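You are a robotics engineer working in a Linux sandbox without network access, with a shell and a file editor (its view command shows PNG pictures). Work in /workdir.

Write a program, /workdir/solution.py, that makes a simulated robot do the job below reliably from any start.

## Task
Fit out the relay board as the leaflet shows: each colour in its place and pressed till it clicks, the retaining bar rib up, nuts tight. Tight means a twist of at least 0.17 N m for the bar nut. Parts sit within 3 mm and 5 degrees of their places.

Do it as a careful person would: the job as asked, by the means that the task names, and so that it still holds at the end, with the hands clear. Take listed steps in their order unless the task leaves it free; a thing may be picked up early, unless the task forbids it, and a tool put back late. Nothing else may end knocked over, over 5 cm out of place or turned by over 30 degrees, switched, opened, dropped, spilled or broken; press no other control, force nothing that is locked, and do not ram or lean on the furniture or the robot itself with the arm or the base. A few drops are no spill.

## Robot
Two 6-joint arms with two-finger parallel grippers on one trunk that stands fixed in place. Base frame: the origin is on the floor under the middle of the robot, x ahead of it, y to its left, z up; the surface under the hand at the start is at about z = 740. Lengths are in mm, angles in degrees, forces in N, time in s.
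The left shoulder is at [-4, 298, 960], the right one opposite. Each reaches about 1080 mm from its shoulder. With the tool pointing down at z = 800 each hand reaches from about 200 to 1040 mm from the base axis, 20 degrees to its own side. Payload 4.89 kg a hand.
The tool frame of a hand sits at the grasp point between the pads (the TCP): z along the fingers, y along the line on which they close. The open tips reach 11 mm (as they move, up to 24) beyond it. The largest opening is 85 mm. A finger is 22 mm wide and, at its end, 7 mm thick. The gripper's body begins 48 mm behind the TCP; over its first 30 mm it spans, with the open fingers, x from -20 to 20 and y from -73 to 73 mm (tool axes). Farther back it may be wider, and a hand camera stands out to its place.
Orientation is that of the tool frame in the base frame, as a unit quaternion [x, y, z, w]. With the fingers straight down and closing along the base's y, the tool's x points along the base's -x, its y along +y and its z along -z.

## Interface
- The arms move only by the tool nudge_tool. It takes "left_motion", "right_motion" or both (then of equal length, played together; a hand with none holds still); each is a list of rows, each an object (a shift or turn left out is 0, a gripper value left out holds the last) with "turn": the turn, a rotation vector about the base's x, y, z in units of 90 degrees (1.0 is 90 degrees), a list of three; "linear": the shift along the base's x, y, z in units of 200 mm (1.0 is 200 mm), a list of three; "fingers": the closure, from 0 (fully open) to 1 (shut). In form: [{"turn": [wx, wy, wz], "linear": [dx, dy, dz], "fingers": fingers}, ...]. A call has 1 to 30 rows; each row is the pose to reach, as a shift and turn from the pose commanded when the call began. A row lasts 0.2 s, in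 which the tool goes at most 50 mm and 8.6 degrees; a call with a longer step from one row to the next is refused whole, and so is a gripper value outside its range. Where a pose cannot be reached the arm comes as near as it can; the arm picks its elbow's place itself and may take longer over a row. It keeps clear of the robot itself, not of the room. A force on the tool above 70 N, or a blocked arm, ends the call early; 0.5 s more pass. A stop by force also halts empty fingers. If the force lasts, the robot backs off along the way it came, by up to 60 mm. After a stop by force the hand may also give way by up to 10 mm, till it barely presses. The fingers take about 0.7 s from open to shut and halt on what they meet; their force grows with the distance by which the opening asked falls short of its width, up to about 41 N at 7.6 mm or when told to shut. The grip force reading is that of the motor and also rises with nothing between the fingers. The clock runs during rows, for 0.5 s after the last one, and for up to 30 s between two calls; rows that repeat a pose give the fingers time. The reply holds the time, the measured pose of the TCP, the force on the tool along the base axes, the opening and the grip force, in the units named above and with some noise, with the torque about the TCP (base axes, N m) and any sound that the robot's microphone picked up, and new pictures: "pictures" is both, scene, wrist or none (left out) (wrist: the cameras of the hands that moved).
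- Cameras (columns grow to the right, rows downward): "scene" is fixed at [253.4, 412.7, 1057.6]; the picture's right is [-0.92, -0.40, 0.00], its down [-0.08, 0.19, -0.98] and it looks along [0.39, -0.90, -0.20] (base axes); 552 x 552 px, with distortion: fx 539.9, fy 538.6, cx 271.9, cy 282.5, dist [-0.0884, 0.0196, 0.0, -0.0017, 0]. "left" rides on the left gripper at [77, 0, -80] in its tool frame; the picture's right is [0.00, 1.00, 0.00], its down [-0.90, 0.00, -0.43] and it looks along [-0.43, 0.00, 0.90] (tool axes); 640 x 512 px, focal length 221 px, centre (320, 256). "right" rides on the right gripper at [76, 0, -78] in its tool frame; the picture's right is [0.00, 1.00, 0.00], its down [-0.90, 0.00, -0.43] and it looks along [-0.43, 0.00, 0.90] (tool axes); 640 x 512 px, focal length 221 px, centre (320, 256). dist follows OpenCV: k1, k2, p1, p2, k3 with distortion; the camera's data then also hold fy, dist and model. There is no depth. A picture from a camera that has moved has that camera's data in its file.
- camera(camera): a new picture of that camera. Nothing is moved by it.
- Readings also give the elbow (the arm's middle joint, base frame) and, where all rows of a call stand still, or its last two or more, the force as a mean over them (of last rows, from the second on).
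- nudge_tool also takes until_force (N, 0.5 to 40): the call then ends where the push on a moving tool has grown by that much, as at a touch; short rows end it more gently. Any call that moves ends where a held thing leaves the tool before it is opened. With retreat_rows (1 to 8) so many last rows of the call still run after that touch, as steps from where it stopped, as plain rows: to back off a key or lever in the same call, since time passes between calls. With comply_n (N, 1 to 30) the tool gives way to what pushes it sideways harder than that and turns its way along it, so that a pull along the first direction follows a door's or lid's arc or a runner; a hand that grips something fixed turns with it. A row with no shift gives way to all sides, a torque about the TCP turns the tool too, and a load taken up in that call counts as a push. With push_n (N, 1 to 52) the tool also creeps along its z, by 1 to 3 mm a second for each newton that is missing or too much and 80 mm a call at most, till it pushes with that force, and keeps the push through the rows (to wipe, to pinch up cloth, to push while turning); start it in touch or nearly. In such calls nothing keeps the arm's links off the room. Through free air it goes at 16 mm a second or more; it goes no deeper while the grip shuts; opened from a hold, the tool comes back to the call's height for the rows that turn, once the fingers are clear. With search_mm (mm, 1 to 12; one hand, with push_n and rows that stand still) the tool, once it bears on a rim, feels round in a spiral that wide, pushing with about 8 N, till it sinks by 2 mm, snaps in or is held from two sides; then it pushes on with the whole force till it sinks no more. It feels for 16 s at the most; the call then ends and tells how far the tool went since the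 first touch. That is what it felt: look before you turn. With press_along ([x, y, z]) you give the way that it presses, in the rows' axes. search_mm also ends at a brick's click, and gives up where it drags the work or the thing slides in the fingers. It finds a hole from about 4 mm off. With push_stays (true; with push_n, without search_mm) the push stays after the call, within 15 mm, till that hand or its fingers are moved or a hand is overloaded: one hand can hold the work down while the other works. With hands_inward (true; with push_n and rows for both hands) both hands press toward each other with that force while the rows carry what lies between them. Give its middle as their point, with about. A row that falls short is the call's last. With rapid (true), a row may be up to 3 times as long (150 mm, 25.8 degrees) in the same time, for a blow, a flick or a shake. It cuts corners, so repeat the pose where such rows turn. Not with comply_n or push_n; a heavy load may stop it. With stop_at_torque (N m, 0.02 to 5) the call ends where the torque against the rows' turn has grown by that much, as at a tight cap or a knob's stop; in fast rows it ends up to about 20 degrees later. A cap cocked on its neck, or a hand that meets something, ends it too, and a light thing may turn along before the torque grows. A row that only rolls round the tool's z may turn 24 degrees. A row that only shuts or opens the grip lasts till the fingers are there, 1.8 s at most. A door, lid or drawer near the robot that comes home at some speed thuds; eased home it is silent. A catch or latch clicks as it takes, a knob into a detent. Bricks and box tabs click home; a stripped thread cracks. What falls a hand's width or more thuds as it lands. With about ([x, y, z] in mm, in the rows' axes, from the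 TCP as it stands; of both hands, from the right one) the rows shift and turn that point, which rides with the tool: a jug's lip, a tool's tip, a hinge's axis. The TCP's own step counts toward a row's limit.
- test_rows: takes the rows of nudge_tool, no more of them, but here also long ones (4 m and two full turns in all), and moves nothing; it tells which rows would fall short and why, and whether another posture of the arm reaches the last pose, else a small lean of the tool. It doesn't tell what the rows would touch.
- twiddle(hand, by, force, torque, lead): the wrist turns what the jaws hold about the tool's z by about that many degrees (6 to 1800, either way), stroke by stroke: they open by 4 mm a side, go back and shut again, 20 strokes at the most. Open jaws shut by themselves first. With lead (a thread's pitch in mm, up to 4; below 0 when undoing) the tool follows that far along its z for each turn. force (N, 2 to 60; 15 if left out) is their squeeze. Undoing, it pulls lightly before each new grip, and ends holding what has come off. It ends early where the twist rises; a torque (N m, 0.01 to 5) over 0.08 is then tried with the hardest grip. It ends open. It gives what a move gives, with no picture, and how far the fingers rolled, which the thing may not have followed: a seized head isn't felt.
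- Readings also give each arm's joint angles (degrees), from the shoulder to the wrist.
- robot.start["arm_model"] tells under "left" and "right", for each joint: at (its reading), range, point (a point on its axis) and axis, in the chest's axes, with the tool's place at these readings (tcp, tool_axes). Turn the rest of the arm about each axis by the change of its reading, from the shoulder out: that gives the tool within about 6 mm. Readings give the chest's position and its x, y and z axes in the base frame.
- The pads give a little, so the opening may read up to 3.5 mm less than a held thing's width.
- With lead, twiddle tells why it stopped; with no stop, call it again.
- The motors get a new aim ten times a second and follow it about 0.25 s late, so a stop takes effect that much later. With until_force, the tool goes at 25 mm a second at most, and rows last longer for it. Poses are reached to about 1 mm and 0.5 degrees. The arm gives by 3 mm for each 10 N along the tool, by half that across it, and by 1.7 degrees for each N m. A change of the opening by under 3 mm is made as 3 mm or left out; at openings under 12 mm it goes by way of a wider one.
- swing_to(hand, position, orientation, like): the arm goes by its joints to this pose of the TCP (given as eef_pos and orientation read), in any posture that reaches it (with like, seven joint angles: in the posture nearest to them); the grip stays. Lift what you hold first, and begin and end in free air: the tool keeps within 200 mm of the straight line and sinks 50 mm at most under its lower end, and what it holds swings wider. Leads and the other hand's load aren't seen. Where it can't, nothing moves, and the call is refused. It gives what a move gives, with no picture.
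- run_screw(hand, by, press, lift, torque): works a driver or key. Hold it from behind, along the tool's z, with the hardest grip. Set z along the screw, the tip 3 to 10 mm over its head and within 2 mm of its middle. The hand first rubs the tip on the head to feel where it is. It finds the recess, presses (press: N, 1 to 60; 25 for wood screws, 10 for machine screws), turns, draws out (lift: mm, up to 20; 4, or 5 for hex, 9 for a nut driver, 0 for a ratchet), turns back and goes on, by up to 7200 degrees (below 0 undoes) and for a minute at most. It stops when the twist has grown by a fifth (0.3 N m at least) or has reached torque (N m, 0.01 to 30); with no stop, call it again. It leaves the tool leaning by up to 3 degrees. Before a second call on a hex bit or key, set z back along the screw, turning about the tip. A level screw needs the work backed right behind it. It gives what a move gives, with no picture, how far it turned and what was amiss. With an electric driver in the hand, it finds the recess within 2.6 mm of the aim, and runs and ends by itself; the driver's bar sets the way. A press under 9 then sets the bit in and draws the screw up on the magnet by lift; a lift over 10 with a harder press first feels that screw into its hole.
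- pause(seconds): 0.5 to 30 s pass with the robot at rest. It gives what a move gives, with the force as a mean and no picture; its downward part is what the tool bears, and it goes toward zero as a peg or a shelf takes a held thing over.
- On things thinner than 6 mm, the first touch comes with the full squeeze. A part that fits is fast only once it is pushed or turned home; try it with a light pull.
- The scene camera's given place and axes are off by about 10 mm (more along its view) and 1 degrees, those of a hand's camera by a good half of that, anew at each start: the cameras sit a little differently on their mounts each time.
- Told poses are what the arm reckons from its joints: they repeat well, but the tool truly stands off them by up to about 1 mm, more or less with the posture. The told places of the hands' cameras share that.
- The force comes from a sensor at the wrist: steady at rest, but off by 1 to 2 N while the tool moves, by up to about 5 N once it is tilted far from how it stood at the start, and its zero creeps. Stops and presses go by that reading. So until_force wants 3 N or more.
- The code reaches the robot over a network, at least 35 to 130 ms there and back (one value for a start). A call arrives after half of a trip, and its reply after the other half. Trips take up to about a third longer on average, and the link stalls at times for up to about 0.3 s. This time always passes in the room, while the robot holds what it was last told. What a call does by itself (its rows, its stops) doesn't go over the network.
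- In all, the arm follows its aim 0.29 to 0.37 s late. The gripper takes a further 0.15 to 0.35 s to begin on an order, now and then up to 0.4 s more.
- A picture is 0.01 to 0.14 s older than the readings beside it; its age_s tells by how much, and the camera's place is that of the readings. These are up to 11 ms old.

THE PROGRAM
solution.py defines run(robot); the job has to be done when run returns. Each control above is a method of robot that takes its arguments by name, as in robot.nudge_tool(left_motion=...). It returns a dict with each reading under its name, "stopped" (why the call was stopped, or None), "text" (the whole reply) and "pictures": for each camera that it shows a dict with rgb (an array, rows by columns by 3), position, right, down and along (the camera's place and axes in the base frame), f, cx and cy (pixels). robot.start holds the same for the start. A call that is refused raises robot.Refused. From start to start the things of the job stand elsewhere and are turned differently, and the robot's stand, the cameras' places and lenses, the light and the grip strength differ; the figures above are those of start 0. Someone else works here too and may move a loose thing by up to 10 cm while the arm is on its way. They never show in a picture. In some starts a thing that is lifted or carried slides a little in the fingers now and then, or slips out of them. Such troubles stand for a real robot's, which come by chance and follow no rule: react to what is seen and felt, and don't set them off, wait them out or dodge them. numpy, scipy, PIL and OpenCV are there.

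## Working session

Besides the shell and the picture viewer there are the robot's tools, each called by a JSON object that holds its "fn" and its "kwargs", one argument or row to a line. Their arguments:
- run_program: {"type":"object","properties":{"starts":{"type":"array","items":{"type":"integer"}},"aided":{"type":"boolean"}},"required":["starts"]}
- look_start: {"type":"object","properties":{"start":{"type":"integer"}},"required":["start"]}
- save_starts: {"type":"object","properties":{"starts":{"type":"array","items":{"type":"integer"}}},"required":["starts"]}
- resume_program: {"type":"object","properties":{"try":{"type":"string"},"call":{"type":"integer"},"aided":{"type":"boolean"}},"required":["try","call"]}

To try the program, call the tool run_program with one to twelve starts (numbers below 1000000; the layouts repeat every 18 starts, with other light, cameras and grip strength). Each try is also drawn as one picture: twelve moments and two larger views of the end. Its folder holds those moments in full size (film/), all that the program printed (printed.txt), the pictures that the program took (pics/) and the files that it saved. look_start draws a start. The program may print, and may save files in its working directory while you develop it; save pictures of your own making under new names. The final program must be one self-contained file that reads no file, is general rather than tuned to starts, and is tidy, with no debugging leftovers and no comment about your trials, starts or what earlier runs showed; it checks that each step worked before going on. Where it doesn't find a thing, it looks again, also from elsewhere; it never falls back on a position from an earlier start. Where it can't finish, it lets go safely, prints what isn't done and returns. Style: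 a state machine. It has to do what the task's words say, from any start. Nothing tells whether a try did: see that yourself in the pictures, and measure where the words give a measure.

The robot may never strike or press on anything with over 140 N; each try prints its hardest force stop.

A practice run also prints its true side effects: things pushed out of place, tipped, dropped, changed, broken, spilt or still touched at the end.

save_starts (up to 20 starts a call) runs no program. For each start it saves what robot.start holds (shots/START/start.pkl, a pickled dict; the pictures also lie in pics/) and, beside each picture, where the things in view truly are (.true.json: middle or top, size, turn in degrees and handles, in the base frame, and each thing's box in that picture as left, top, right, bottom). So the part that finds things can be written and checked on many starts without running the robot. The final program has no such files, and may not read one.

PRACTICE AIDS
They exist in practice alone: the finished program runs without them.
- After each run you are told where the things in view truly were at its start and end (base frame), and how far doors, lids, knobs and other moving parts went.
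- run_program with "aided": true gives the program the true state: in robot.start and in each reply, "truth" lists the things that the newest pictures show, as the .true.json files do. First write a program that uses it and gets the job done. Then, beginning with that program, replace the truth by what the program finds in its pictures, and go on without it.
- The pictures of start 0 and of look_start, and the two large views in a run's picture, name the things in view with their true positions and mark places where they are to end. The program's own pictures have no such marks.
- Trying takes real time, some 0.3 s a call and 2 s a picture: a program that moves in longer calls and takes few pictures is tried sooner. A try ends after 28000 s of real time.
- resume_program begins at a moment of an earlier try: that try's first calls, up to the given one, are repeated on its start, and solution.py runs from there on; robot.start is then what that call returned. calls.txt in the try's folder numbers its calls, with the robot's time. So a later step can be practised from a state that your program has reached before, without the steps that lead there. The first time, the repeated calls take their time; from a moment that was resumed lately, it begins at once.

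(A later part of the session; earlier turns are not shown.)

{"fn": "run_program", "kwargs": {
  "starts": [369,370,371,372,373,374,375,376]
}}

```text
start 369: the program ran to its end; ended at 1741 s after 475 calls; force stops 0; side effects: none; picture: runs/044_start369/film.png
truly, at the start (base frame, mm): retaining bar middle [599.0, -453.0, 753.0], turned -2.0 degrees; pillar middle [791.0, -600.0, 762.0], turned -160.0 degrees; pillar middle [763.0, -285.0, 762.0], turned 17.0 degrees; orange relay middle [855.0, -17.0, 750.0], turned 4.0 degrees; blue relay middle [670.0, -9.0, 750.0], turned 28.0 degrees; blue relay middle [703.0, -81.0, 750.0], turned 158.0 degrees; orange relay middle [528.0, -297.0, 750.0], turned -115.0 degrees; red fuse plug middle [575.0, -70.0, 746.0], turned -128.0 degrees; yellow fuse plug middle [576.0, 12.0, 746.0], turned 115.0 degrees; brown fuse plug middle [509.0, -7.0, 746.0], turned 72.0 degrees; green terminal block middle [638.0, -538.0, 748.0], turned -96.0 degrees; green terminal block middle [547.0, -687.0, 748.0], turned 70.0 degrees; grey terminal block middle [484.0, -116.0, 748.0], turned -36.0 degrees; green terminal block middle [474.0, -546.0, 748.0], turned -55.0 degrees; bar nut middle [747.0, -513.0, 748.0], turned 160.0 degrees; bar nut middle [757.0, -558.0, 748.0], turned 93.0 degrees
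truly, at the end (base frame, mm): retaining bar middle [672.0, -309.0, 806.0], turned 90.0 degrees; pillar middle [672.0, -418.0, 776.0], turned -147.0 degrees; pillar middle [672.0, -202.0, 776.0], turned 91.0 degrees; orange relay middle [672.0, -238.0, 774.0], turned -90.0 degrees; blue relay middle [672.0, -334.0, 774.0], turned -90.0 degrees; blue relay middle [672.0, -286.0, 774.0], turned -90.0 degrees; orange relay middle [672.0, -382.0, 774.0], turned 90.0 degrees; red fuse plug middle [625.0, -255.0, 767.0], turned -90.0 degrees; yellow fuse plug middle [625.0, -310.0, 767.0], turned 90.0 degrees; brown fuse plug middle [625.0, -365.0, 767.0], turned -90.0 degrees; green terminal block middle [582.0, -232.0, 766.0], turned -90.0 degrees; green terminal block middle [582.0, -388.0, 766.0], turned -90.0 degrees; grey terminal block middle [582.0, -336.0, 766.0], turned -90.0 degrees; green terminal block middle [582.0, -284.0, 766.0], turned -90.0 degrees; bar nut middle [672.0, -202.0, 812.0], turned -131.0 degrees; bar nut middle [672.0, -418.0, 812.0], turned 50.0 degrees
done: orange relay in K1
done: blue relay in K2
done: blue relay in K3
done: orange relay in K4
done: red fuse in F1
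done: yellow fuse in F2
done: brown fuse in F3
done: green terminal in X1
done: green terminal in X2
done: grey terminal in X3
done: green terminal in X4
done: white pillar on the left stud
done: white pillar on the right stud
done: metal bar on the pillars
done: black nut on the left stud
done: black nut on the right stud

start 370: the program ran to its end; ended at 1673 s after 451 calls; force stops 0; side effects: none; picture: runs/044_start370/film.png
truly, at the start (base frame, mm): retaining bar middle [585.0, -360.0, 761.0], turned -90.0 degrees; pillar middle [621.0, -249.0, 762.0], turned -108.0 degrees; pillar middle [757.0, -571.0, 762.0], turned -134.0 degrees; orange relay middle [905.0, -15.0, 750.0], turned -17.0 degrees; blue relay middle [662.0, -175.0, 750.0], turned 36.0 degrees; blue relay middle [776.0, -129.0, 750.0], turned -30.0 degrees; orange relay middle [833.0, -67.0, 750.0], turned -75.0 degrees; red fuse plug middle [852.0, -476.0, 746.0], turned -175.0 degrees; yellow fuse plug middle [550.0, -187.0, 746.0], turned 177.0 degrees; brown fuse plug middle [622.0, -115.0, 746.0], turned -56.0 degrees; green terminal block middle [613.0, -594.0, 748.0], turned -87.0 degrees; green terminal block middle [840.0, -575.0, 748.0], turned 69.0 degrees; grey terminal block middle [529.0, -397.0, 748.0], turned -76.0 degrees; green terminal block middle [539.0, -575.0, 748.0], turned 104.0 degrees; bar nut middle [894.0, -623.0, 748.0], turned -121.0 degrees; bar nut middle [605.0, -526.0, 748.0], turned -119.0 degrees
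truly, at the end (base frame, mm): retaining bar middle [772.0, -360.0, 806.0], turned -90.0 degrees; pillar middle [772.0, -252.0, 776.0], turned -33.0 degrees; pillar middle [772.0, -468.0, 776.0], turned -107.0 degrees; orange relay middle [772.0, -432.0, 774.0], turned -90.0 degrees; blue relay middle [772.0, -336.0, 774.0], turned 90.0 degrees; blue relay middle [772.0, -384.0, 774.0], turned -91.0 degrees; orange relay middle [772.0, -288.0, 774.0], turned -90.0 degrees; red fuse plug middle [725.0, -305.0, 767.0], turned -90.0 degrees; yellow fuse plug middle [725.0, -360.0, 767.0], turned -90.0 degrees; brown fuse plug middle [725.0, -415.0, 767.0], turned -90.0 degrees; green terminal block middle [682.0, -282.0, 766.0], turned -90.0 degrees; green terminal block middle [682.0, -438.0, 766.0], turned -90.0 degrees; grey terminal block middle [682.0, -386.0, 766.0], turned -90.0 degrees; green terminal block middle [682.0, -334.0, 766.0], turned -90.0 degrees; bar nut middle [772.0, -468.0, 812.0], turned -166.0 degrees; bar nut middle [772.0, -252.0, 812.0], turned -42.0 degrees
done: orange relay in K1
done: blue relay in K2
done: blue relay in K3
done: orange relay in K4
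done: red fuse in F1
done: yellow fuse in F2
done: brown fuse in F3
done: green terminal in X1
done: green terminal in X2
done: grey terminal in X3
done: green terminal in X4
done: white pillar on the left stud
done: white pillar on the right stud
done: metal bar on the pillars
done: black nut on the left stud
done: black nut on the right stud

start 371: the program ran to its end; ended at 1678 s after 453 calls; force stops 0; side effects: none; picture: runs/044_start371/film.png
truly, at the start (base frame, mm): retaining bar middle [497.0, -244.0, 759.0], turned 39.0 degrees; pillar middle [511.0, -591.0, 762.0], turned -66.0 degrees; pillar middle [721.0, -386.0, 762.0], turned 141.0 degrees; orange relay middle [822.0, -12.0, 750.0], turned 10.0 degrees; blue relay middle [707.0, -65.0, 750.0], turned 144.0 degrees; blue relay middle [546.0, -43.0, 750.0], turned 16.0 degrees; orange relay middle [648.0, -155.0, 750.0], turned -58.0 degrees; red fuse plug middle [775.0, -388.0, 746.0], turned -111.0 degrees; yellow fuse plug middle [444.0, -95.0, 746.0], turned 43.0 degrees; brown fuse plug middle [469.0, -23.0, 746.0], turned -5.0 degrees; green terminal block middle [579.0, -621.0, 748.0], turned 56.0 degrees; green terminal block middle [582.0, -459.0, 748.0], turned 20.0 degrees; grey terminal block middle [455.0, -423.0, 748.0], turned -133.0 degrees; green terminal block middle [710.0, -528.0, 748.0], turned -177.0 degrees; bar nut middle [642.0, -563.0, 748.0], turned 61.0 degrees; bar nut middle [517.0, -489.0, 748.0], turned -83.0 degrees
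truly, at the end (base frame, mm): retaining bar middle [672.0, -310.0, 806.0], turned 90.0 degrees; pillar middle [672.0, -418.0, 776.0], turned -24.0 degrees; pillar middle [672.0, -202.0, 776.0], turned -129.0 degrees; orange relay middle [672.0, -382.0, 774.0], turned 90.0 degrees; blue relay middle [672.0, -334.0, 774.0], turned -90.0 degrees; blue relay middle [672.0, -286.0, 774.0], turned -90.0 degrees; orange relay middle [672.0, -238.0, 774.0], turned 90.0 degrees; red fuse plug middle [625.0, -255.0, 767.0], turned -90.0 degrees; yellow fuse plug middle [625.0, -310.0, 767.0], turned -89.0 degrees; brown fuse plug middle [625.0, -365.0, 767.0], turned -90.0 degrees; green terminal block middle [582.0, -388.0, 766.0], turned -90.0 degrees; green terminal block middle [582.0, -232.0, 766.0], turned -90.0 degrees; grey terminal block middle [582.0, -336.0, 766.0], turned -90.0 degrees; green terminal block middle [582.0, -284.0, 766.0], turned -90.0 degrees; bar nut middle [672.0, -418.0, 812.0], turned 21.0 degrees; bar nut middle [672.0, -202.0, 812.0], turned 4.0 degrees
done: orange relay in K1
done: blue relay in K2
done: blue relay in K3
done: orange relay in K4
done: red fuse in F1
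done: yellow fuse in F2
done: brown fuse in F3
done: green terminal in X1
done: green terminal in X2
done: grey terminal in X3
done: green terminal in X4
done: white pillar on the left stud
done: white pillar on the right stud
done: metal bar on the pillars
done: black nut on the left stud
done: black nut on the right stud

start 372: the program ran to its end; ended at 1666 s after 452 calls; force stops 0; side effects: none; picture: runs/044_start372/film.png
truly, at the start (base frame, mm): retaining bar middle [485.0, -310.0, 761.0], turned -90.0 degrees; pillar middle [618.0, -607.0, 762.0], turned 156.0 degrees; pillar middle [732.0, -368.0, 762.0], turned 68.0 degrees; orange relay middle [732.0, -311.0, 750.0], turned -61.0 degrees; blue relay middle [519.0, -74.0, 750.0], turned 91.0 degrees; blue relay middle [438.0, -87.0, 750.0], turned 86.0 degrees; orange relay middle [703.0, -83.0, 750.0], turned 168.0 degrees; red fuse plug middle [612.0, -98.0, 746.0], turned 78.0 degrees; yellow fuse plug middle [434.0, -274.0, 746.0], turned -158.0 degrees; brown fuse plug middle [512.0, 7.0, 746.0], turned -165.0 degrees; green terminal block middle [564.0, -490.0, 748.0], turned -123.0 degrees; green terminal block middle [805.0, -465.0, 748.0], turned -80.0 degrees; grey terminal block middle [433.0, -227.0, 748.0], turned -88.0 degrees; green terminal block middle [502.0, -588.0, 748.0], turned 178.0 degrees; bar nut middle [554.0, -157.0, 748.0], turned -78.0 degrees; bar nut middle [655.0, -498.0, 748.0], turned -123.0 degrees
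truly, at the end (base frame, mm): retaining bar middle [672.0, -311.0, 806.0], turned -90.0 degrees; pillar middle [672.0, -418.0, 776.0], turned -158.0 degrees; pillar middle [673.0, -202.0, 776.0], turned 158.0 degrees; orange relay middle [672.0, -382.0, 774.0], turned 90.0 degrees; blue relay middle [672.0, -286.0, 774.0], turned -90.0 degrees; blue relay middle [672.0, -334.0, 774.0], turned -90.0 degrees; orange relay middle [672.0, -238.0, 774.0], turned -90.0 degrees; red fuse plug middle [625.0, -255.0, 767.0], turned -91.0 degrees; yellow fuse plug middle [625.0, -310.0, 767.0], turned -90.0 degrees; brown fuse plug middle [625.0, -365.0, 767.0], turned -90.0 degrees; green terminal block middle [582.0, -232.0, 766.0], turned -90.0 degrees; green terminal block middle [582.0, -284.0, 766.0], turned -90.0 degrees; grey terminal block middle [582.0, -336.0, 766.0], turned -90.0 degrees; green terminal block middle [582.0, -388.0, 766.0], turned -90.0 degrees; bar nut middle [672.0, -202.0, 812.0], turned -39.0 degrees; bar nut middle [672.0, -418.0, 812.0], turned -167.0 degrees
done: orange relay in K1
done: blue relay in K2
done: blue relay in K3
done: orange relay in K4
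done: red fuse in F1
done: yellow fuse in F2
done: brown fuse in F3
done: green terminal in X1
done: green terminal in X2
done: grey terminal in X3
done: green terminal in X4
done: white pillar on the left stud
done: white pillar on the right stud
done: metal bar on the pillars
done: black nut on the left stud
done: black nut on the right stud

start 373: the program ran to its end; ended at 1742 s after 476 calls; force stops 0; side effects: none; picture: runs/044_start373/film.png
truly, at the start (base frame, mm): retaining bar middle [585.0, -310.0, 761.0], turned -90.0 degrees; pillar middle [525.0, -371.0, 762.0], turned 88.0 degrees; pillar middle [701.0, -561.0, 762.0], turned -176.0 degrees; orange relay middle [771.0, -143.0, 750.0], turned 163.0 degrees; blue relay middle [611.0, -49.0, 750.0], turned 64.0 degrees; blue relay middle [611.0, -128.0, 750.0], turned 119.0 degrees; orange relay middle [525.0, -155.0, 750.0], turned -152.0 degrees; red fuse plug middle [570.0, -478.0, 746.0], turned 158.0 degrees; yellow fuse plug middle [790.0, -80.0, 746.0], turned 13.0 degrees; brown fuse plug middle [722.0, -19.0, 746.0], turned 65.0 degrees; green terminal block middle [645.0, -543.0, 748.0], turned 62.0 degrees; green terminal block middle [624.0, -481.0, 748.0], turned 23.0 degrees; grey terminal block middle [872.0, -237.0, 748.0], turned 11.0 degrees; green terminal block middle [637.0, -202.0, 748.0], turned 78.0 degrees; bar nut middle [589.0, -532.0, 748.0], turned -23.0 degrees; bar nut middle [635.0, -396.0, 748.0], turned -17.0 degrees
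truly, at the end (base frame, mm): retaining bar middle [772.0, -311.0, 806.0], turned -90.0 degrees; pillar middle [772.0, -202.0, 776.0], turned 178.0 degrees; pillar middle [772.0, -418.0, 776.0], turned -146.0 degrees; orange relay middle [772.0, -238.0, 774.0], turned 90.0 degrees; blue relay middle [772.0, -334.0, 774.0], turned -90.0 degrees; blue relay middle [772.0, -286.0, 774.0], turned -90.0 degrees; orange relay middle [772.0, -382.0, 774.0], turned 90.0 degrees; red fuse plug middle [725.0, -255.0, 767.0], turned -90.0 degrees; yellow fuse plug middle [725.0, -310.0, 767.0], turned -90.0 degrees; brown fuse plug middle [725.0, -365.0, 767.0], turned -90.0 degrees; green terminal block middle [682.0, -388.0, 766.0], turned -90.0 degrees; green terminal block middle [682.0, -284.0, 766.0], turned -90.0 degrees; grey terminal block middle [682.0, -336.0, 766.0], turned -90.0 degrees; green terminal block middle [682.0, -232.0, 766.0], turned -90.0 degrees; bar nut middle [772.0, -418.0, 812.0], turned -37.0 degrees; bar nut middle [772.0, -202.0, 812.0], turned 164.0 degrees
done: orange relay in K1
done: blue relay in K2
done: blue relay in K3
done: orange relay in K4
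done: red fuse in F1
done: yellow fuse in F2
done: brown fuse in F3
done: green terminal in X1
done: green terminal in X2
done: grey terminal in X3
done: green terminal in X4
done: white pillar on the left stud
done: white pillar on the right stud
done: metal bar on the pillars
done: black nut on the left stud
done: black nut on the right stud

start 374: the program ran to its end; ended at 1680 s after 474 calls; force stops 0; side effects: none; picture: runs/044_start374/film.png
truly, at the start (base frame, mm): retaining bar middle [447.0, -317.0, 747.0], turned -91.0 degrees; pillar middle [425.0, -710.0, 762.0], turned 78.0 degrees; pillar middle [731.0, -488.0, 762.0], turned -73.0 degrees; orange relay middle [572.0, -102.0, 750.0], turned -10.0 degrees; blue relay middle [476.0, -25.0, 750.0], turned -160.0 degrees; blue relay middle [451.0, -100.0, 750.0], turned 122.0 degrees; orange relay middle [641.0, -195.0, 750.0], turned -64.0 degrees; red fuse plug middle [589.0, -17.0, 746.0], turned -89.0 degrees; yellow fuse plug middle [552.0, -207.0, 746.0], turned -62.0 degrees; brown fuse plug middle [703.0, -165.0, 746.0], turned 172.0 degrees; green terminal block middle [681.0, -644.0, 748.0], turned -137.0 degrees; green terminal block middle [478.0, -575.0, 748.0], turned 70.0 degrees; grey terminal block middle [488.0, -479.0, 748.0], turned 94.0 degrees; green terminal block middle [682.0, -698.0, 748.0], turned -58.0 degrees; bar nut middle [615.0, -533.0, 748.0], turned -63.0 degrees; bar nut middle [750.0, -417.0, 748.0], turned -103.0 degrees
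truly, at the end (base frame, mm): retaining bar middle [671.0, -361.0, 806.0], turned -90.0 degrees; pillar middle [672.0, -469.0, 776.0], turned 69.0 degrees; pillar middle [672.0, -252.0, 776.0], turned 23.0 degrees; orange relay middle [672.0, -432.0, 774.0], turned 90.0 degrees; blue relay middle [672.0, -384.0, 774.0], turned -90.0 degrees; blue relay middle [672.0, -336.0, 774.0], turned 90.0 degrees; orange relay middle [672.0, -288.0, 774.0], turned 90.0 degrees; red fuse plug middle [625.0, -305.0, 767.0], turned -90.0 degrees; yellow fuse plug middle [625.0, -360.0, 767.0], turned -90.0 degrees; brown fuse plug middle [625.0, -415.0, 767.0], turned -90.0 degrees; green terminal block middle [582.0, -334.0, 766.0], turned -90.0 degrees; green terminal block middle [582.0, -282.0, 766.0], turned 90.0 degrees; grey terminal block middle [582.0, -386.0, 766.0], turned -90.0 degrees; green terminal block middle [582.0, -438.0, 766.0], turned -90.0 degrees; bar nut middle [672.0, -468.0, 812.0], turned -95.0 degrees; bar nut middle [672.0, -252.0, 812.0], turned -58.0 degrees
done: orange relay in K1
done: blue relay in K2
done: blue relay in K3
done: orange relay in K4
done: red fuse in F1
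done: yellow fuse in F2
done: brown fuse in F3
done: green terminal in X1
done: green terminal in X2
done: grey terminal in X3
done: green terminal in X4
done: white pillar on the left stud
done: white pillar on the right stud
done: metal bar on the pillars
done: black nut on the left stud
done: black nut on the right stud

start 375: the program ran to its end; ended at 1778 s after 484 calls; force stops 0; side effects: none; picture: runs/044_start375/film.png
truly, at the start (base frame, mm): retaining bar middle [604.0, -390.0, 761.0], turned 90.0 degrees; pillar middle [572.0, -700.0, 762.0], turned 45.0 degrees; pillar middle [658.0, -529.0, 762.0], turned 8.0 degrees; orange relay middle [680.0, -201.0, 750.0], turned 77.0 degrees; blue relay middle [594.0, -119.0, 750.0], turned -131.0 degrees; blue relay middle [711.0, -124.0, 750.0], turned -132.0 degrees; orange relay middle [522.0, -240.0, 750.0], turned -59.0 degrees; red fuse plug middle [463.0, -218.0, 746.0], turned 3.0 degrees; yellow fuse plug middle [533.0, -98.0, 746.0], turned 101.0 degrees; brown fuse plug middle [462.0, -123.0, 746.0], turned 129.0 degrees; green terminal block middle [743.0, -344.0, 748.0], turned 53.0 degrees; green terminal block middle [528.0, -580.0, 748.0], turned -175.0 degrees; grey terminal block middle [499.0, -495.0, 748.0], turned 75.0 degrees; green terminal block middle [436.0, -661.0, 748.0], turned -56.0 degrees; bar nut middle [499.0, -325.0, 748.0], turned -160.0 degrees; bar nut middle [731.0, -493.0, 748.0], turned -92.0 degrees
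truly, at the end (base frame, mm): retaining bar middle [672.0, -360.0, 806.0], turned 90.0 degrees; pillar middle [672.0, -468.0, 776.0], turned 91.0 degrees; pillar middle [672.0, -252.0, 776.0], turned 80.0 degrees; orange relay middle [672.0, -432.0, 774.0], turned -90.0 degrees; blue relay middle [672.0, -336.0, 774.0], turned 90.0 degrees; blue relay middle [672.0, -384.0, 774.0], turned -90.0 degrees; orange relay middle [672.0, -288.0, 774.0], turned 90.0 degrees; red fuse plug middle [625.0, -305.0, 767.0], turned -90.0 degrees; yellow fuse plug middle [625.0, -360.0, 767.0], turned 90.0 degrees; brown fuse plug middle [625.0, -415.0, 767.0], turned 90.0 degrees; green terminal block middle [582.0, -282.0, 766.0], turned -90.0 degrees; green terminal block middle [582.0, -334.0, 766.0], turned -90.0 degrees; grey terminal block middle [582.0, -386.0, 766.0], turned 90.0 degrees; green terminal block middle [582.0, -438.0, 766.0], turned -90.0 degrees; bar nut middle [672.0, -252.0, 812.0], turned -115.0 degrees; bar nut middle [672.0, -468.0, 812.0], turned -119.0 degrees
find_board: the board is not plain to see yet
done: orange relay in K1
done: blue relay in K2
done: blue relay in K3
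done: orange relay in K4
done: red fuse in F1
done: yellow fuse in F2
done: brown fuse in F3
done: green terminal in X1
done: green terminal in X2
done: grey terminal in X3
done: green terminal in X4
done: white pillar on the left stud
done: white pillar on the right stud
done: metal bar on the pillars
take: the fingers shut to 28 mm, not on the black nut
done: black nut on the left stud
done: black nut on the right stud

start 376: the program ran to its end; ended at 2009 s after 539 calls; force stops 0; side effects: none; picture: runs/044_start376/film.png
truly, at the start (base frame, mm): retaining bar middle [565.0, -204.0, 761.0], turned 40.0 degrees; pillar middle [542.0, -434.0, 762.0], turned 94.0 degrees; pillar middle [719.0, -376.0, 762.0], turned 143.0 degrees; orange relay middle [769.0, -430.0, 750.0], turned 8.0 degrees; blue relay middle [591.0, -42.0, 750.0], turned -108.0 degrees; blue relay middle [728.0, -118.0, 750.0], turned 133.0 degrees; orange relay middle [755.0, -5.0, 750.0], turned 108.0 degrees; red fuse plug middle [530.0, -362.0, 746.0], turned -39.0 degrees; yellow fuse plug middle [684.0, -11.0, 746.0], turned 60.0 degrees; brown fuse plug middle [509.0, -75.0, 746.0], turned 144.0 degrees; green terminal block middle [534.0, -516.0, 748.0], turned -2.0 degrees; green terminal block middle [763.0, -376.0, 748.0], turned -52.0 degrees; grey terminal block middle [532.0, -632.0, 748.0], turned 27.0 degrees; green terminal block middle [588.0, -660.0, 748.0], turned 160.0 degrees; bar nut middle [468.0, -497.0, 748.0], turned 110.0 degrees; bar nut middle [634.0, -519.0, 748.0], turned 70.0 degrees
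truly, at the end (base frame, mm): retaining bar middle [672.0, -310.0, 806.0], turned 90.0 degrees; pillar middle [672.0, -418.0, 776.0], turned 117.0 degrees; pillar middle [672.0, -202.0, 776.0], turned -110.0 degrees; orange relay middle [672.0, -382.0, 774.0], turned -90.0 degrees; blue relay middle [672.0, -334.0, 774.0], turned -90.0 degrees; blue relay middle [672.0, -286.0, 774.0], turned -90.0 degrees; orange relay middle [672.0, -238.0, 774.0], turned -90.0 degrees; red fuse plug middle [625.0, -255.0, 767.0], turned -91.0 degrees; yellow fuse plug middle [625.0, -310.0, 767.0], turned -90.0 degrees; brown fuse plug middle [625.0, -365.0, 767.0], turned -90.0 degrees; green terminal block middle [582.0, -232.0, 766.0], turned -90.0 degrees; green terminal block middle [582.0, -284.0, 766.0], turned -90.0 degrees; grey terminal block middle [582.0, -336.0, 766.0], turned -90.0 degrees; green terminal block middle [582.0, -388.0, 766.0], turned -90.0 degrees; bar nut middle [672.0, -418.0, 812.0], turned 107.0 degrees; bar nut middle [672.0, -202.0, 812.0], turned 148.0 degrees
take: a move was stopped: stopped in row 6 (right hand): the held thing left the tool; the commanded pose is now the measured one
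carry: a move was stopped: stopped in row 1 (right hand): the held thing left the tool; the commanded pose is now the measured one
done: orange relay in K1
done: blue relay in K2
done: blue relay in K3
done: orange relay in K4
carry: a move was stopped: stopped in row 22 (right hand): the held thing left the tool; the commanded pose is now the measured one
done: red fuse in F1
done: yellow fuse in F2
done: brown fuse in F3
done: green terminal in X1
done: green terminal in X2
done: grey terminal in X3
done: green terminal in X4
done: white pillar on the left stud
done: white pillar on the right stud
done: metal bar on the pillars
done: black nut on the left stud
done: black nut on the right stud
```

{"fn": "run_program", "kwargs": {
  "starts": [377,378,379,380,381,382,383,384]
}}

```text
start 377: the program ran to its end; ended at 1851 s after 487 calls; force stops 0; side effects: none; picture: runs/045_start377/film.png
truly, at the start (base frame, mm): retaining bar middle [512.0, -363.0, 749.0], turned 83.0 degrees; pillar middle [592.0, -204.0, 762.0], turned -54.0 degrees; pillar middle [622.0, -509.0, 762.0], turned 8.0 degrees; orange relay middle [811.0, -399.0, 750.0], turned -166.0 degrees; blue relay middle [714.0, -92.0, 750.0], turned -15.0 degrees; blue relay middle [736.0, -152.0, 750.0], turned 27.0 degrees; orange relay middle [607.0, -100.0, 750.0], turned 75.0 degrees; red fuse plug middle [666.0, -148.0, 746.0], turned 45.0 degrees; yellow fuse plug middle [569.0, -33.0, 746.0], turned 132.0 degrees; brown fuse plug middle [651.0, 40.0, 746.0], turned 32.0 degrees; green terminal block middle [583.0, -367.0, 748.0], turned 42.0 degrees; green terminal block middle [773.0, -496.0, 748.0], turned -113.0 degrees; grey terminal block middle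 [589.0, -267.0, 748.0], turned -179.0 degrees; green terminal block middle [759.0, -552.0, 748.0], turned 158.0 degrees; bar nut middle [600.0, -584.0, 748.0], turned 34.0 degrees; bar nut middle [782.0, -218.0, 748.0], turned -117.0 degrees
truly, at the end (base frame, mm): retaining bar middle [722.0, -309.0, 806.0], turned 90.0 degrees; pillar middle [723.0, -202.0, 776.0], turned 22.0 degrees; pillar middle [722.0, -418.0, 776.0], turned 38.0 degrees; orange relay middle [722.0, -382.0, 774.0], turned 90.0 degrees; blue relay middle [722.0, -334.0, 774.0], turned 90.0 degrees; blue relay middle [722.0, -286.0, 774.0], turned 90.0 degrees; orange relay middle [722.0, -238.0, 774.0], turned -90.0 degrees; red fuse plug middle [675.0, -255.0, 767.0], turned -90.0 degrees; yellow fuse plug middle [675.0, -310.0, 767.0], turned 90.0 degrees; brown fuse plug middle [675.0, -365.0, 767.0], turned -90.0 degrees; green terminal block middle [632.0, -232.0, 766.0], turned -90.0 degrees; green terminal block middle [632.0, -284.0, 766.0], turned -90.0 degrees; grey terminal block middle [632.0, -336.0, 766.0], turned -90.0 degrees; green terminal block middle [632.0, -388.0, 766.0], turned -90.0 degrees; bar nut middle [722.0, -418.0, 812.0], turned 4.0 degrees; bar nut middle [722.0, -202.0, 812.0], turned -136.0 degrees
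done: orange relay in K1
study: the blue relay is not where it seemed to be
done: blue relay in K2
done: blue relay in K3
done: orange relay in K4
done: red fuse in F1
done: yellow fuse in F2
done: brown fuse in F3
done: green terminal in X1
done: green terminal in X2
done: grey terminal in X3
done: green terminal in X4
done: white pillar on the left stud
done: white pillar on the right stud
done: metal bar on the pillars
done: black nut on the left stud
done: black nut on the right stud

start 378: the program ran to its end; ended at 1608 s after 445 calls; force stops 0; side effects: none; picture: runs/045_start378/film.png
truly, at the start (base frame, mm): retaining bar middle [535.0, -360.0, 761.0], turned -90.0 degrees; pillar middle [489.0, -441.0, 762.0], turned -31.0 degrees; pillar middle [787.0, -342.0, 762.0], turned -14.0 degrees; orange relay middle [567.0, -181.0, 750.0], turned 43.0 degrees; blue relay middle [612.0, -105.0, 750.0], turned -140.0 degrees; blue relay middle [829.0, -233.0, 750.0], turned 47.0 degrees; orange relay middle [485.0, -123.0, 750.0], turned -95.0 degrees; red fuse plug middle [481.0, -373.0, 746.0], turned -13.0 degrees; yellow fuse plug middle [819.0, -398.0, 746.0], turned -30.0 degrees; brown fuse plug middle [739.0, -171.0, 746.0], turned -100.0 degrees; green terminal block middle [609.0, -706.0, 748.0], turned -91.0 degrees; green terminal block middle [634.0, -552.0, 748.0], turned -139.0 degrees; grey terminal block middle [714.0, -520.0, 748.0], turned 95.0 degrees; green terminal block middle [665.0, -603.0, 748.0], turned 54.0 degrees; bar nut middle [787.0, -538.0, 748.0], turned -151.0 degrees; bar nut middle [828.0, -488.0, 748.0], turned -149.0 degrees
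truly, at the end (base frame, mm): retaining bar middle [722.0, -360.0, 806.0], turned -90.0 degrees; pillar middle [722.0, -468.0, 776.0], turned 0.0 degrees; pillar middle [722.0, -252.0, 776.0], turned 68.0 degrees; orange relay middle [722.0, -288.0, 774.0], turned -90.0 degrees; blue relay middle [722.0, -384.0, 774.0], turned 90.0 degrees; blue relay middle [722.0, -336.0, 774.0], turned -90.0 degrees; orange relay middle [722.0, -432.0, 774.0], turned 91.0 degrees; red fuse plug middle [675.0, -305.0, 767.0], turned -90.0 degrees; yellow fuse plug middle [675.0, -360.0, 767.0], turned -90.0 degrees; brown fuse plug middle [675.0, -415.0, 767.0], turned -90.0 degrees; green terminal block middle [632.0, -438.0, 766.0], turned -90.0 degrees; green terminal block middle [632.0, -282.0, 766.0], turned -90.0 degrees; grey terminal block middle [632.0, -386.0, 766.0], turned -90.0 degrees; green terminal block middle [632.0, -334.0, 766.0], turned -90.0 degrees; bar nut middle [722.0, -468.0, 812.0], turned 158.0 degrees; bar nut middle [722.0, -252.0, 812.0], turned -98.0 degrees
done: orange relay in K1
done: blue relay in K2
done: blue relay in K3
done: orange relay in K4
done: red fuse in F1
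done: yellow fuse in F2
done: brown fuse in F3
done: green terminal in X1
done: green terminal in X2
done: grey terminal in X3
done: green terminal in X4
done: white pillar on the left stud
done: white pillar on the right stud
done: metal bar on the pillars
done: black nut on the left stud
done: black nut on the right stud

start 379: the program ran to its end; ended at 2179 s after 565 calls; force stops 0; side effects: none; picture: runs/045_start379/film.png
truly, at the start (base frame, mm): retaining bar middle [577.0, -500.0, 758.0], turned 132.0 degrees; pillar middle [499.0, -713.0, 762.0], turned -132.0 degrees; pillar middle [462.0, -662.0, 762.0], turned -103.0 degrees; orange relay middle [739.0, -264.0, 750.0], turned -3.0 degrees; blue relay middle [729.0, -325.0, 750.0], turned 108.0 degrees; blue relay middle [618.0, -174.0, 750.0], turned 80.0 degrees; orange relay middle [539.0, -97.0, 750.0], turned -11.0 degrees; red fuse plug middle [754.0, -463.0, 746.0], turned 61.0 degrees; yellow fuse plug middle [441.0, -141.0, 746.0], turned -107.0 degrees; brown fuse plug middle [720.0, -150.0, 746.0], turned -10.0 degrees; green terminal block middle [441.0, -569.0, 748.0], turned 39.0 degrees; green terminal block middle [539.0, -688.0, 748.0], turned -90.0 degrees; grey terminal block middle [665.0, -651.0, 748.0], turned 135.0 degrees; green terminal block middle [428.0, -470.0, 748.0], turned 98.0 degrees; bar nut middle [720.0, -729.0, 748.0], turned 164.0 degrees; bar nut middle [737.0, -655.0, 748.0], turned -83.0 degrees
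truly, at the end (base frame, mm): retaining bar middle [672.0, -360.0, 806.0], turned 90.0 degrees; pillar middle [672.0, -468.0, 776.0], turned -53.0 degrees; pillar middle [672.0, -252.0, 776.0], turned 18.0 degrees; orange relay middle [672.0, -432.0, 774.0], turned -90.0 degrees; blue relay middle [672.0, -384.0, 774.0], turned -90.0 degrees; blue relay middle [672.0, -336.0, 774.0], turned -90.0 degrees; orange relay middle [672.0, -288.0, 774.0], turned -90.0 degrees; red fuse plug middle [625.0, -305.0, 767.0], turned -89.0 degrees; yellow fuse plug middle [625.0, -360.0, 767.0], turned -90.0 degrees; brown fuse plug middle [625.0, -415.0, 767.0], turned 90.0 degrees; green terminal block middle [582.0, -334.0, 766.0], turned -90.0 degrees; green terminal block middle [582.0, -438.0, 766.0], turned -90.0 degrees; grey terminal block middle [582.0, -386.0, 766.0], turned -90.0 degrees; green terminal block middle [582.0, -282.0, 766.0], turned -90.0 degrees; bar nut middle [672.0, -468.0, 812.0], turned -167.0 degrees; bar nut middle [672.0, -252.0, 812.0], turned -10.0 degrees
carry: a move was stopped: stopped in row 6 (right hand): the held thing left the tool; the commanded pose is now the measured one
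done: orange relay in K1
done: blue relay in K2
done: blue relay in K3
done: orange relay in K4
done: red fuse in F1
done: yellow fuse in F2
carry: a move was stopped: stopped in row 9 (right hand): the held thing left the tool; the commanded pose is now the measured one
done: brown fuse in F3
done: green terminal in X1
done: green terminal in X2
done: grey terminal in X3
done: green terminal in X4
done: white pillar on the left stud
done: white pillar on the right stud
done: metal bar on the pillars
carry: a move was stopped: stopped in row 9 (right hand): the held thing left the tool; the commanded pose is now the measured one
done: black nut on the left stud
done: black nut on the right stud

start 380: the program ran to its end; ended at 1934 s after 531 calls; force stops 0; side effects: none; picture: runs/045_start380/film.png
truly, at the start (base frame, mm): retaining bar middle [704.0, 194.0, 761.0], turned -45.0 degrees; pillar middle [1029.0, 190.0, 762.0], turned 47.0 degrees; pillar middle [1019.0, 272.0, 762.0], turned -21.0 degrees; orange relay middle [921.0, 355.0, 750.0], turned 135.0 degrees; blue relay middle [848.0, 421.0, 750.0], turned 84.0 degrees; blue relay middle [540.0, 332.0, 750.0], turned -160.0 degrees; orange relay middle [641.0, 168.0, 750.0], turned 84.0 degrees; red fuse plug middle [691.0, 480.0, 746.0], turned 122.0 degrees; yellow fuse plug middle [623.0, 373.0, 746.0], turned -3.0 degrees; brown fuse plug middle [637.0, 615.0, 746.0], turned -177.0 degrees; green terminal block middle [664.0, 416.0, 748.0], turned -2.0 degrees; green terminal block middle [781.0, 51.0, 748.0], turned 86.0 degrees; grey terminal block middle [880.0, 148.0, 748.0], turned 95.0 degrees; green terminal block middle [1054.0, 227.0, 748.0], turned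 -60.0 degrees; bar nut middle [996.0, 109.0, 748.0], turned 64.0 degrees; bar nut middle [739.0, 94.0, 748.0], turned 51.0 degrees
truly, at the end (base frame, mm): retaining bar middle [835.0, 327.0, 806.0], turned -45.0 degrees; pillar middle [912.0, 251.0, 776.0], turned 69.0 degrees; pillar middle [760.0, 403.0, 776.0], turned 83.0 degrees; orange relay middle [785.0, 378.0, 774.0], turned -45.0 degrees; blue relay middle [820.0, 343.0, 775.0], turned -45.0 degrees; blue relay middle [853.0, 310.0, 774.0], turned -45.0 degrees; orange relay middle [887.0, 276.0, 774.0], turned 135.0 degrees; red fuse plug middle [764.0, 332.0, 767.0], turned -45.0 degrees; yellow fuse plug middle [803.0, 293.0, 767.0], turned 135.0 degrees; brown fuse plug middle [842.0, 255.0, 767.0], turned -45.0 degrees; green terminal block middle [717.0, 318.0, 766.0], turned -45.0 degrees; green terminal block middle [754.0, 281.0, 766.0], turned -45.0 degrees; grey terminal block middle [791.0, 245.0, 766.0], turned -45.0 degrees; green terminal block middle [827.0, 208.0, 766.0], turned -45.0 degrees; bar nut middle [912.0, 250.0, 812.0], turned 50.0 degrees; bar nut middle [759.0, 403.0, 812.0], turned 96.0 degrees
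find_board: the board is not plain to see yet
done: orange relay in K1
take: the fingers shut to 0 mm, not on the blue relay
done: blue relay in K2
done: blue relay in K3
done: orange relay in K4
done: red fuse in F1
done: yellow fuse in F2
done: brown fuse in F3
done: green terminal in X1
done: green terminal in X2
done: grey terminal in X3
done: green terminal in X4
done: white pillar on the left stud
done: white pillar on the right stud
done: metal bar on the pillars
done: black nut on the left stud
set_down: a move was stopped: stopped in row 7 (left hand): the held thing left the tool; the commanded pose is now the measured one
done: black nut on the right stud

start 381: the program ran to its end; ended at 1974 s after 520 calls; force stops 0; side effects: none; picture: runs/045_start381/film.png
truly, at the start (base frame, mm): retaining bar middle [448.0, -393.0, 747.0], turned 83.0 degrees; pillar middle [534.0, -227.0, 762.0], turned 150.0 degrees; pillar middle [504.0, -575.0, 762.0], turned 132.0 degrees; orange relay middle [569.0, -104.0, 750.0], turned 39.0 degrees; blue relay middle [742.0, -332.0, 750.0], turned -159.0 degrees; blue relay middle [715.0, -144.0, 750.0], turned -106.0 degrees; orange relay middle [614.0, 22.0, 750.0], turned 165.0 degrees; red fuse plug middle [642.0, -42.0, 746.0], turned -125.0 degrees; yellow fuse plug middle [529.0, -395.0, 746.0], turned 172.0 degrees; brown fuse plug middle [776.0, -267.0, 746.0], turned 2.0 degrees; green terminal block middle [635.0, -494.0, 748.0], turned 156.0 degrees; green terminal block middle [634.0, -600.0, 748.0], turned 0.0 degrees; grey terminal block middle [650.0, -553.0, 748.0], turned -13.0 degrees; green terminal block middle [727.0, -434.0, 748.0], turned -141.0 degrees; bar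 nut middle [705.0, -583.0, 748.0], turned -79.0 degrees; bar nut middle [783.0, -422.0, 748.0], turned 171.0 degrees
truly, at the end (base frame, mm): retaining bar middle [672.0, -310.0, 806.0], turned 90.0 degrees; pillar middle [672.0, -202.0, 776.0], turned -134.0 degrees; pillar middle [672.0, -419.0, 776.0], turned 177.0 degrees; orange relay middle [672.0, -238.0, 774.0], turned -90.0 degrees; blue relay middle [672.0, -334.0, 774.0], turned 91.0 degrees; blue relay middle [672.0, -286.0, 774.0], turned 90.0 degrees; orange relay middle [672.0, -382.0, 774.0], turned -90.0 degrees; red fuse plug middle [625.0, -255.0, 767.0], turned -90.0 degrees; yellow fuse plug middle [625.0, -310.0, 767.0], turned -90.0 degrees; brown fuse plug middle [625.0, -365.0, 767.0], turned -90.0 degrees; green terminal block middle [582.0, -232.0, 766.0], turned -90.0 degrees; green terminal block middle [582.0, -388.0, 766.0], turned -90.0 degrees; grey terminal block middle [582.0, -336.0, 766.0], turned -90.0 degrees; green terminal block middle [582.0, -284.0, 766.0], turned -90.0 degrees; bar nut middle [672.0, -418.0, 812.0], turned -111.0 degrees; bar nut middle [672.0, -202.0, 812.0], turned 176.0 degrees
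done: orange relay in K1
done: blue relay in K2
done: blue relay in K3
done: orange relay in K4
done: red fuse in F1
done: yellow fuse in F2
done: brown fuse in F3
done: green terminal in X1
done: green terminal in X2
carry: a move was stopped: stopped in row 10 (right hand): the held thing left the tool; the commanded pose is now the measured one
carry: a move was stopped: stopped in row 12 (right hand): the held thing left the tool; the commanded pose is now the measured one
done: grey terminal in X3
done: green terminal in X4
done: white pillar on the left stud
done: white pillar on the right stud
done: metal bar on the pillars
done: black nut on the left stud
done: black nut on the right stud

start 382: the program ran to its end; ended at 2027 s after 535 calls; force stops 0; side effects: none; picture: runs/045_start382/film.png
truly, at the start (base frame, mm): retaining bar middle [485.0, -310.0, 761.0], turned -90.0 degrees; pillar middle [431.0, -321.0, 762.0], turned -95.0 degrees; pillar middle [528.0, -494.0, 762.0], turned -88.0 degrees; orange relay middle [527.0, -395.0, 750.0], turned -168.0 degrees; blue relay middle [761.0, -174.0, 750.0], turned -92.0 degrees; blue relay middle [747.0, -108.0, 750.0], turned 19.0 degrees; orange relay middle [490.0, -84.0, 750.0], turned 43.0 degrees; red fuse plug middle [428.0, -510.0, 746.0], turned 106.0 degrees; yellow fuse plug middle [502.0, 9.0, 746.0], turned -14.0 degrees; brown fuse plug middle [512.0, -144.0, 746.0], turned -131.0 degrees; green terminal block middle [414.0, -281.0, 748.0], turned 18.0 degrees; green terminal block middle [696.0, -563.0, 748.0], turned -120.0 degrees; grey terminal block middle [775.0, -338.0, 748.0], turned 70.0 degrees; green terminal block middle [572.0, -640.0,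 748.0], turned -109.0 degrees; bar nut middle [574.0, -536.0, 748.0], turned -94.0 degrees; bar nut middle [620.0, -625.0, 748.0], turned 35.0 degrees
truly, at the end (base frame, mm): retaining bar middle [672.0, -310.0, 806.0], turned -90.0 degrees; pillar middle [672.0, -202.0, 776.0], turned -4.0 degrees; pillar middle [672.0, -418.0, 776.0], turned -65.0 degrees; orange relay middle [672.0, -382.0, 774.0], turned 90.0 degrees; blue relay middle [672.0, -286.0, 774.0], turned -90.0 degrees; blue relay middle [672.0, -334.0, 774.0], turned -90.0 degrees; orange relay middle [672.0, -238.0, 774.0], turned -90.0 degrees; red fuse plug middle [625.0, -255.0, 767.0], turned -90.0 degrees; yellow fuse plug middle [625.0, -310.0, 767.0], turned -89.0 degrees; brown fuse plug middle [625.0, -365.0, 767.0], turned 90.0 degrees; green terminal block middle [582.0, -232.0, 766.0], turned -90.0 degrees; green terminal block middle [582.0, -284.0, 766.0], turned -90.0 degrees; grey terminal block middle [582.0, -336.0, 766.0], turned -90.0 degrees; green terminal block middle [582.0, -388.0, 766.0], turned -90.0 degrees; bar nut middle [672.0, -202.0, 812.0], turned -9.0 degrees; bar nut middle [672.0, -418.0, 812.0], turned 19.0 degrees
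done: orange relay in K1
done: blue relay in K2
done: blue relay in K3
done: orange relay in K4
done: red fuse in F1
done: yellow fuse in F2
carry: a move was stopped: stopped in row 5 (right hand): the held thing left the tool; the commanded pose is now the measured one
set_down: a move was stopped: stopped in row 11 (right hand): the held thing left the tool; the commanded pose is now the measured one
done: brown fuse in F3
done: green terminal in X1
done: green terminal in X2
done: grey terminal in X3
done: green terminal in X4
done: white pillar on the left stud
done: white pillar on the right stud
done: metal bar on the pillars
done: black nut on the left stud
done: black nut on the right stud

start 383: the program ran to its end; ended at 1789 s after 498 calls; force stops 0; side effects: none; picture: runs/045_start383/film.png
truly, at the start (base frame, mm): retaining bar middle [700.0, -293.0, 756.0], turned 100.0 degrees; pillar middle [690.0, -501.0, 762.0], turned -36.0 degrees; pillar middle [882.0, -521.0, 762.0], turned -169.0 degrees; orange relay middle [733.0, -133.0, 750.0], turned 46.0 degrees; blue relay middle [629.0, -203.0, 750.0], turned 118.0 degrees; blue relay middle [1030.0, -28.0, 750.0], turned -104.0 degrees; orange relay middle [785.0, -32.0, 750.0], turned 40.0 degrees; red fuse plug middle [874.0, -97.0, 746.0], turned -107.0 degrees; yellow fuse plug middle [654.0, -78.0, 746.0], turned -90.0 degrees; brown fuse plug middle [830.0, -159.0, 746.0], turned -19.0 degrees; green terminal block middle [750.0, -597.0, 748.0], turned 91.0 degrees; green terminal block middle [778.0, -665.0, 748.0], turned 61.0 degrees; grey terminal block middle [929.0, -574.0, 748.0], turned -21.0 degrees; green terminal block middle [921.0, -380.0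, 748.0], turned -2.0 degrees; bar nut middle [674.0, -445.0, 748.0], turned 70.0 degrees; bar nut middle [703.0, -589.0, 748.0], turned -80.0 degrees
truly, at the end (base frame, mm): retaining bar middle [872.0, -309.0, 806.0], turned 90.0 degrees; pillar middle [872.0, -418.0, 776.0], turned -7.0 degrees; pillar middle [872.0, -202.0, 776.0], turned -65.0 degrees; orange relay middle [872.0, -238.0, 774.0], turned -90.0 degrees; blue relay middle [872.0, -286.0, 774.0], turned -90.0 degrees; blue relay middle [872.0, -334.0, 774.0], turned 90.0 degrees; orange relay middle [872.0, -382.0, 774.0], turned -90.0 degrees; red fuse plug middle [825.0, -255.0, 767.0], turned -90.0 degrees; yellow fuse plug middle [825.0, -310.0, 767.0], turned -90.0 degrees; brown fuse plug middle [825.0, -365.0, 767.0], turned -90.0 degrees; green terminal block middle [782.0, -284.0, 766.0], turned -90.0 degrees; green terminal block middle [782.0, -388.0, 766.0], turned -90.0 degrees; grey terminal block middle [782.0, -336.0, 766.0], turned -90.0 degrees; green terminal block middle [782.0, -232.0, 766.0], turned -90.0 degrees; bar nut middle [872.0, -202.0, 812.0], turned 136.0 degrees; bar nut middle [872.0, -418.0, 812.0], turned -147.0 degrees
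done: orange relay in K1
done: blue relay in K2
done: blue relay in K3
done: orange relay in K4
done: red fuse in F1
done: yellow fuse in F2
done: brown fuse in F3
done: green terminal in X1
done: green terminal in X2
done: grey terminal in X3
done: green terminal in X4
done: white pillar on the left stud
done: white pillar on the right stud
done: metal bar on the pillars
done: black nut on the left stud
done: black nut on the right stud

start 384: the program ran to its end; ended at 1926 s after 501 calls; force stops 0; side effects: none; picture: runs/045_start384/film.png
truly, at the start (base frame, mm): retaining bar middle [513.0, -391.0, 753.0], turned -92.0 degrees; pillar middle [818.0, -235.0, 762.0], turned 48.0 degrees; pillar middle [727.0, -538.0, 762.0], turned 154.0 degrees; orange relay middle [504.0, -155.0, 750.0], turned -81.0 degrees; blue relay middle [786.0, -368.0, 750.0], turned -27.0 degrees; blue relay middle [551.0, -66.0, 750.0], turned 28.0 degrees; orange relay middle [745.0, -143.0, 750.0], turned -164.0 degrees; red fuse plug middle [659.0, -137.0, 746.0], turned 28.0 degrees; yellow fuse plug middle [742.0, -38.0, 746.0], turned 129.0 degrees; brown fuse plug middle [562.0, -136.0, 746.0], turned -54.0 degrees; green terminal block middle [790.0, -431.0, 748.0], turned -45.0 degrees; green terminal block middle [647.0, -612.0, 748.0], turned 170.0 degrees; grey terminal block middle [719.0, -579.0, 748.0], turned -84.0 degrees; green terminal block middle [580.0, -490.0, 748.0], turned 138.0 degrees; bar nut middle [821.0, -186.0, 748.0], turned -164.0 degrees; bar nut middle [583.0, -387.0, 748.0], turned -107.0 degrees
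truly, at the end (base frame, mm): retaining bar middle [722.0, -309.0, 806.0], turned -90.0 degrees; pillar middle [722.0, -201.0, 776.0], turned 122.0 degrees; pillar middle [722.0, -418.0, 776.0], turned -176.0 degrees; orange relay middle [722.0, -382.0, 774.0], turned -90.0 degrees; blue relay middle [722.0, -286.0, 774.0], turned 90.0 degrees; blue relay middle [722.0, -334.0, 774.0], turned -90.0 degrees; orange relay middle [722.0, -238.0, 774.0], turned 90.0 degrees; red fuse plug middle [675.0, -255.0, 767.0], turned -90.0 degrees; yellow fuse plug middle [675.0, -310.0, 767.0], turned -90.0 degrees; brown fuse plug middle [675.0, -365.0, 767.0], turned -90.0 degrees; green terminal block middle [632.0, -284.0, 766.0], turned -90.0 degrees; green terminal block middle [632.0, -388.0, 766.0], turned -90.0 degrees; grey terminal block middle [632.0, -336.0, 766.0], turned -90.0 degrees; green terminal block middle [632.0, -232.0, 766.0], turned -90.0 degrees; bar nut middle [722.0, -202.0, 812.0], turned -120.0 degrees; bar nut middle [722.0, -418.0, 812.0], turned -156.0 degrees
done: orange relay in K1
carry: a move was stopped: stopped in row 11 (right hand): the held thing left the tool; the commanded pose is now the measured one
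done: blue relay in K2
done: blue relay in K3
done: orange relay in K4
done: red fuse in F1
done: yellow fuse in F2
done: brown fuse in F3
carry: a move was stopped: stopped in row 7 (right hand): the held thing left the tool; the commanded pose is now the measured one
done: green terminal in X1
done: green terminal in X2
carry: a move was stopped: stopped in row 5 (right hand): the held thing left the tool; the commanded pose is now the measured one
done: grey terminal in X3
done: green terminal in X4
done: white pillar on the left stud
done: white pillar on the right stud
study: the metal bar is not where it seemed to be
done: metal bar on the pillars
done: black nut on the left stud
done: black nut on the right stud
```

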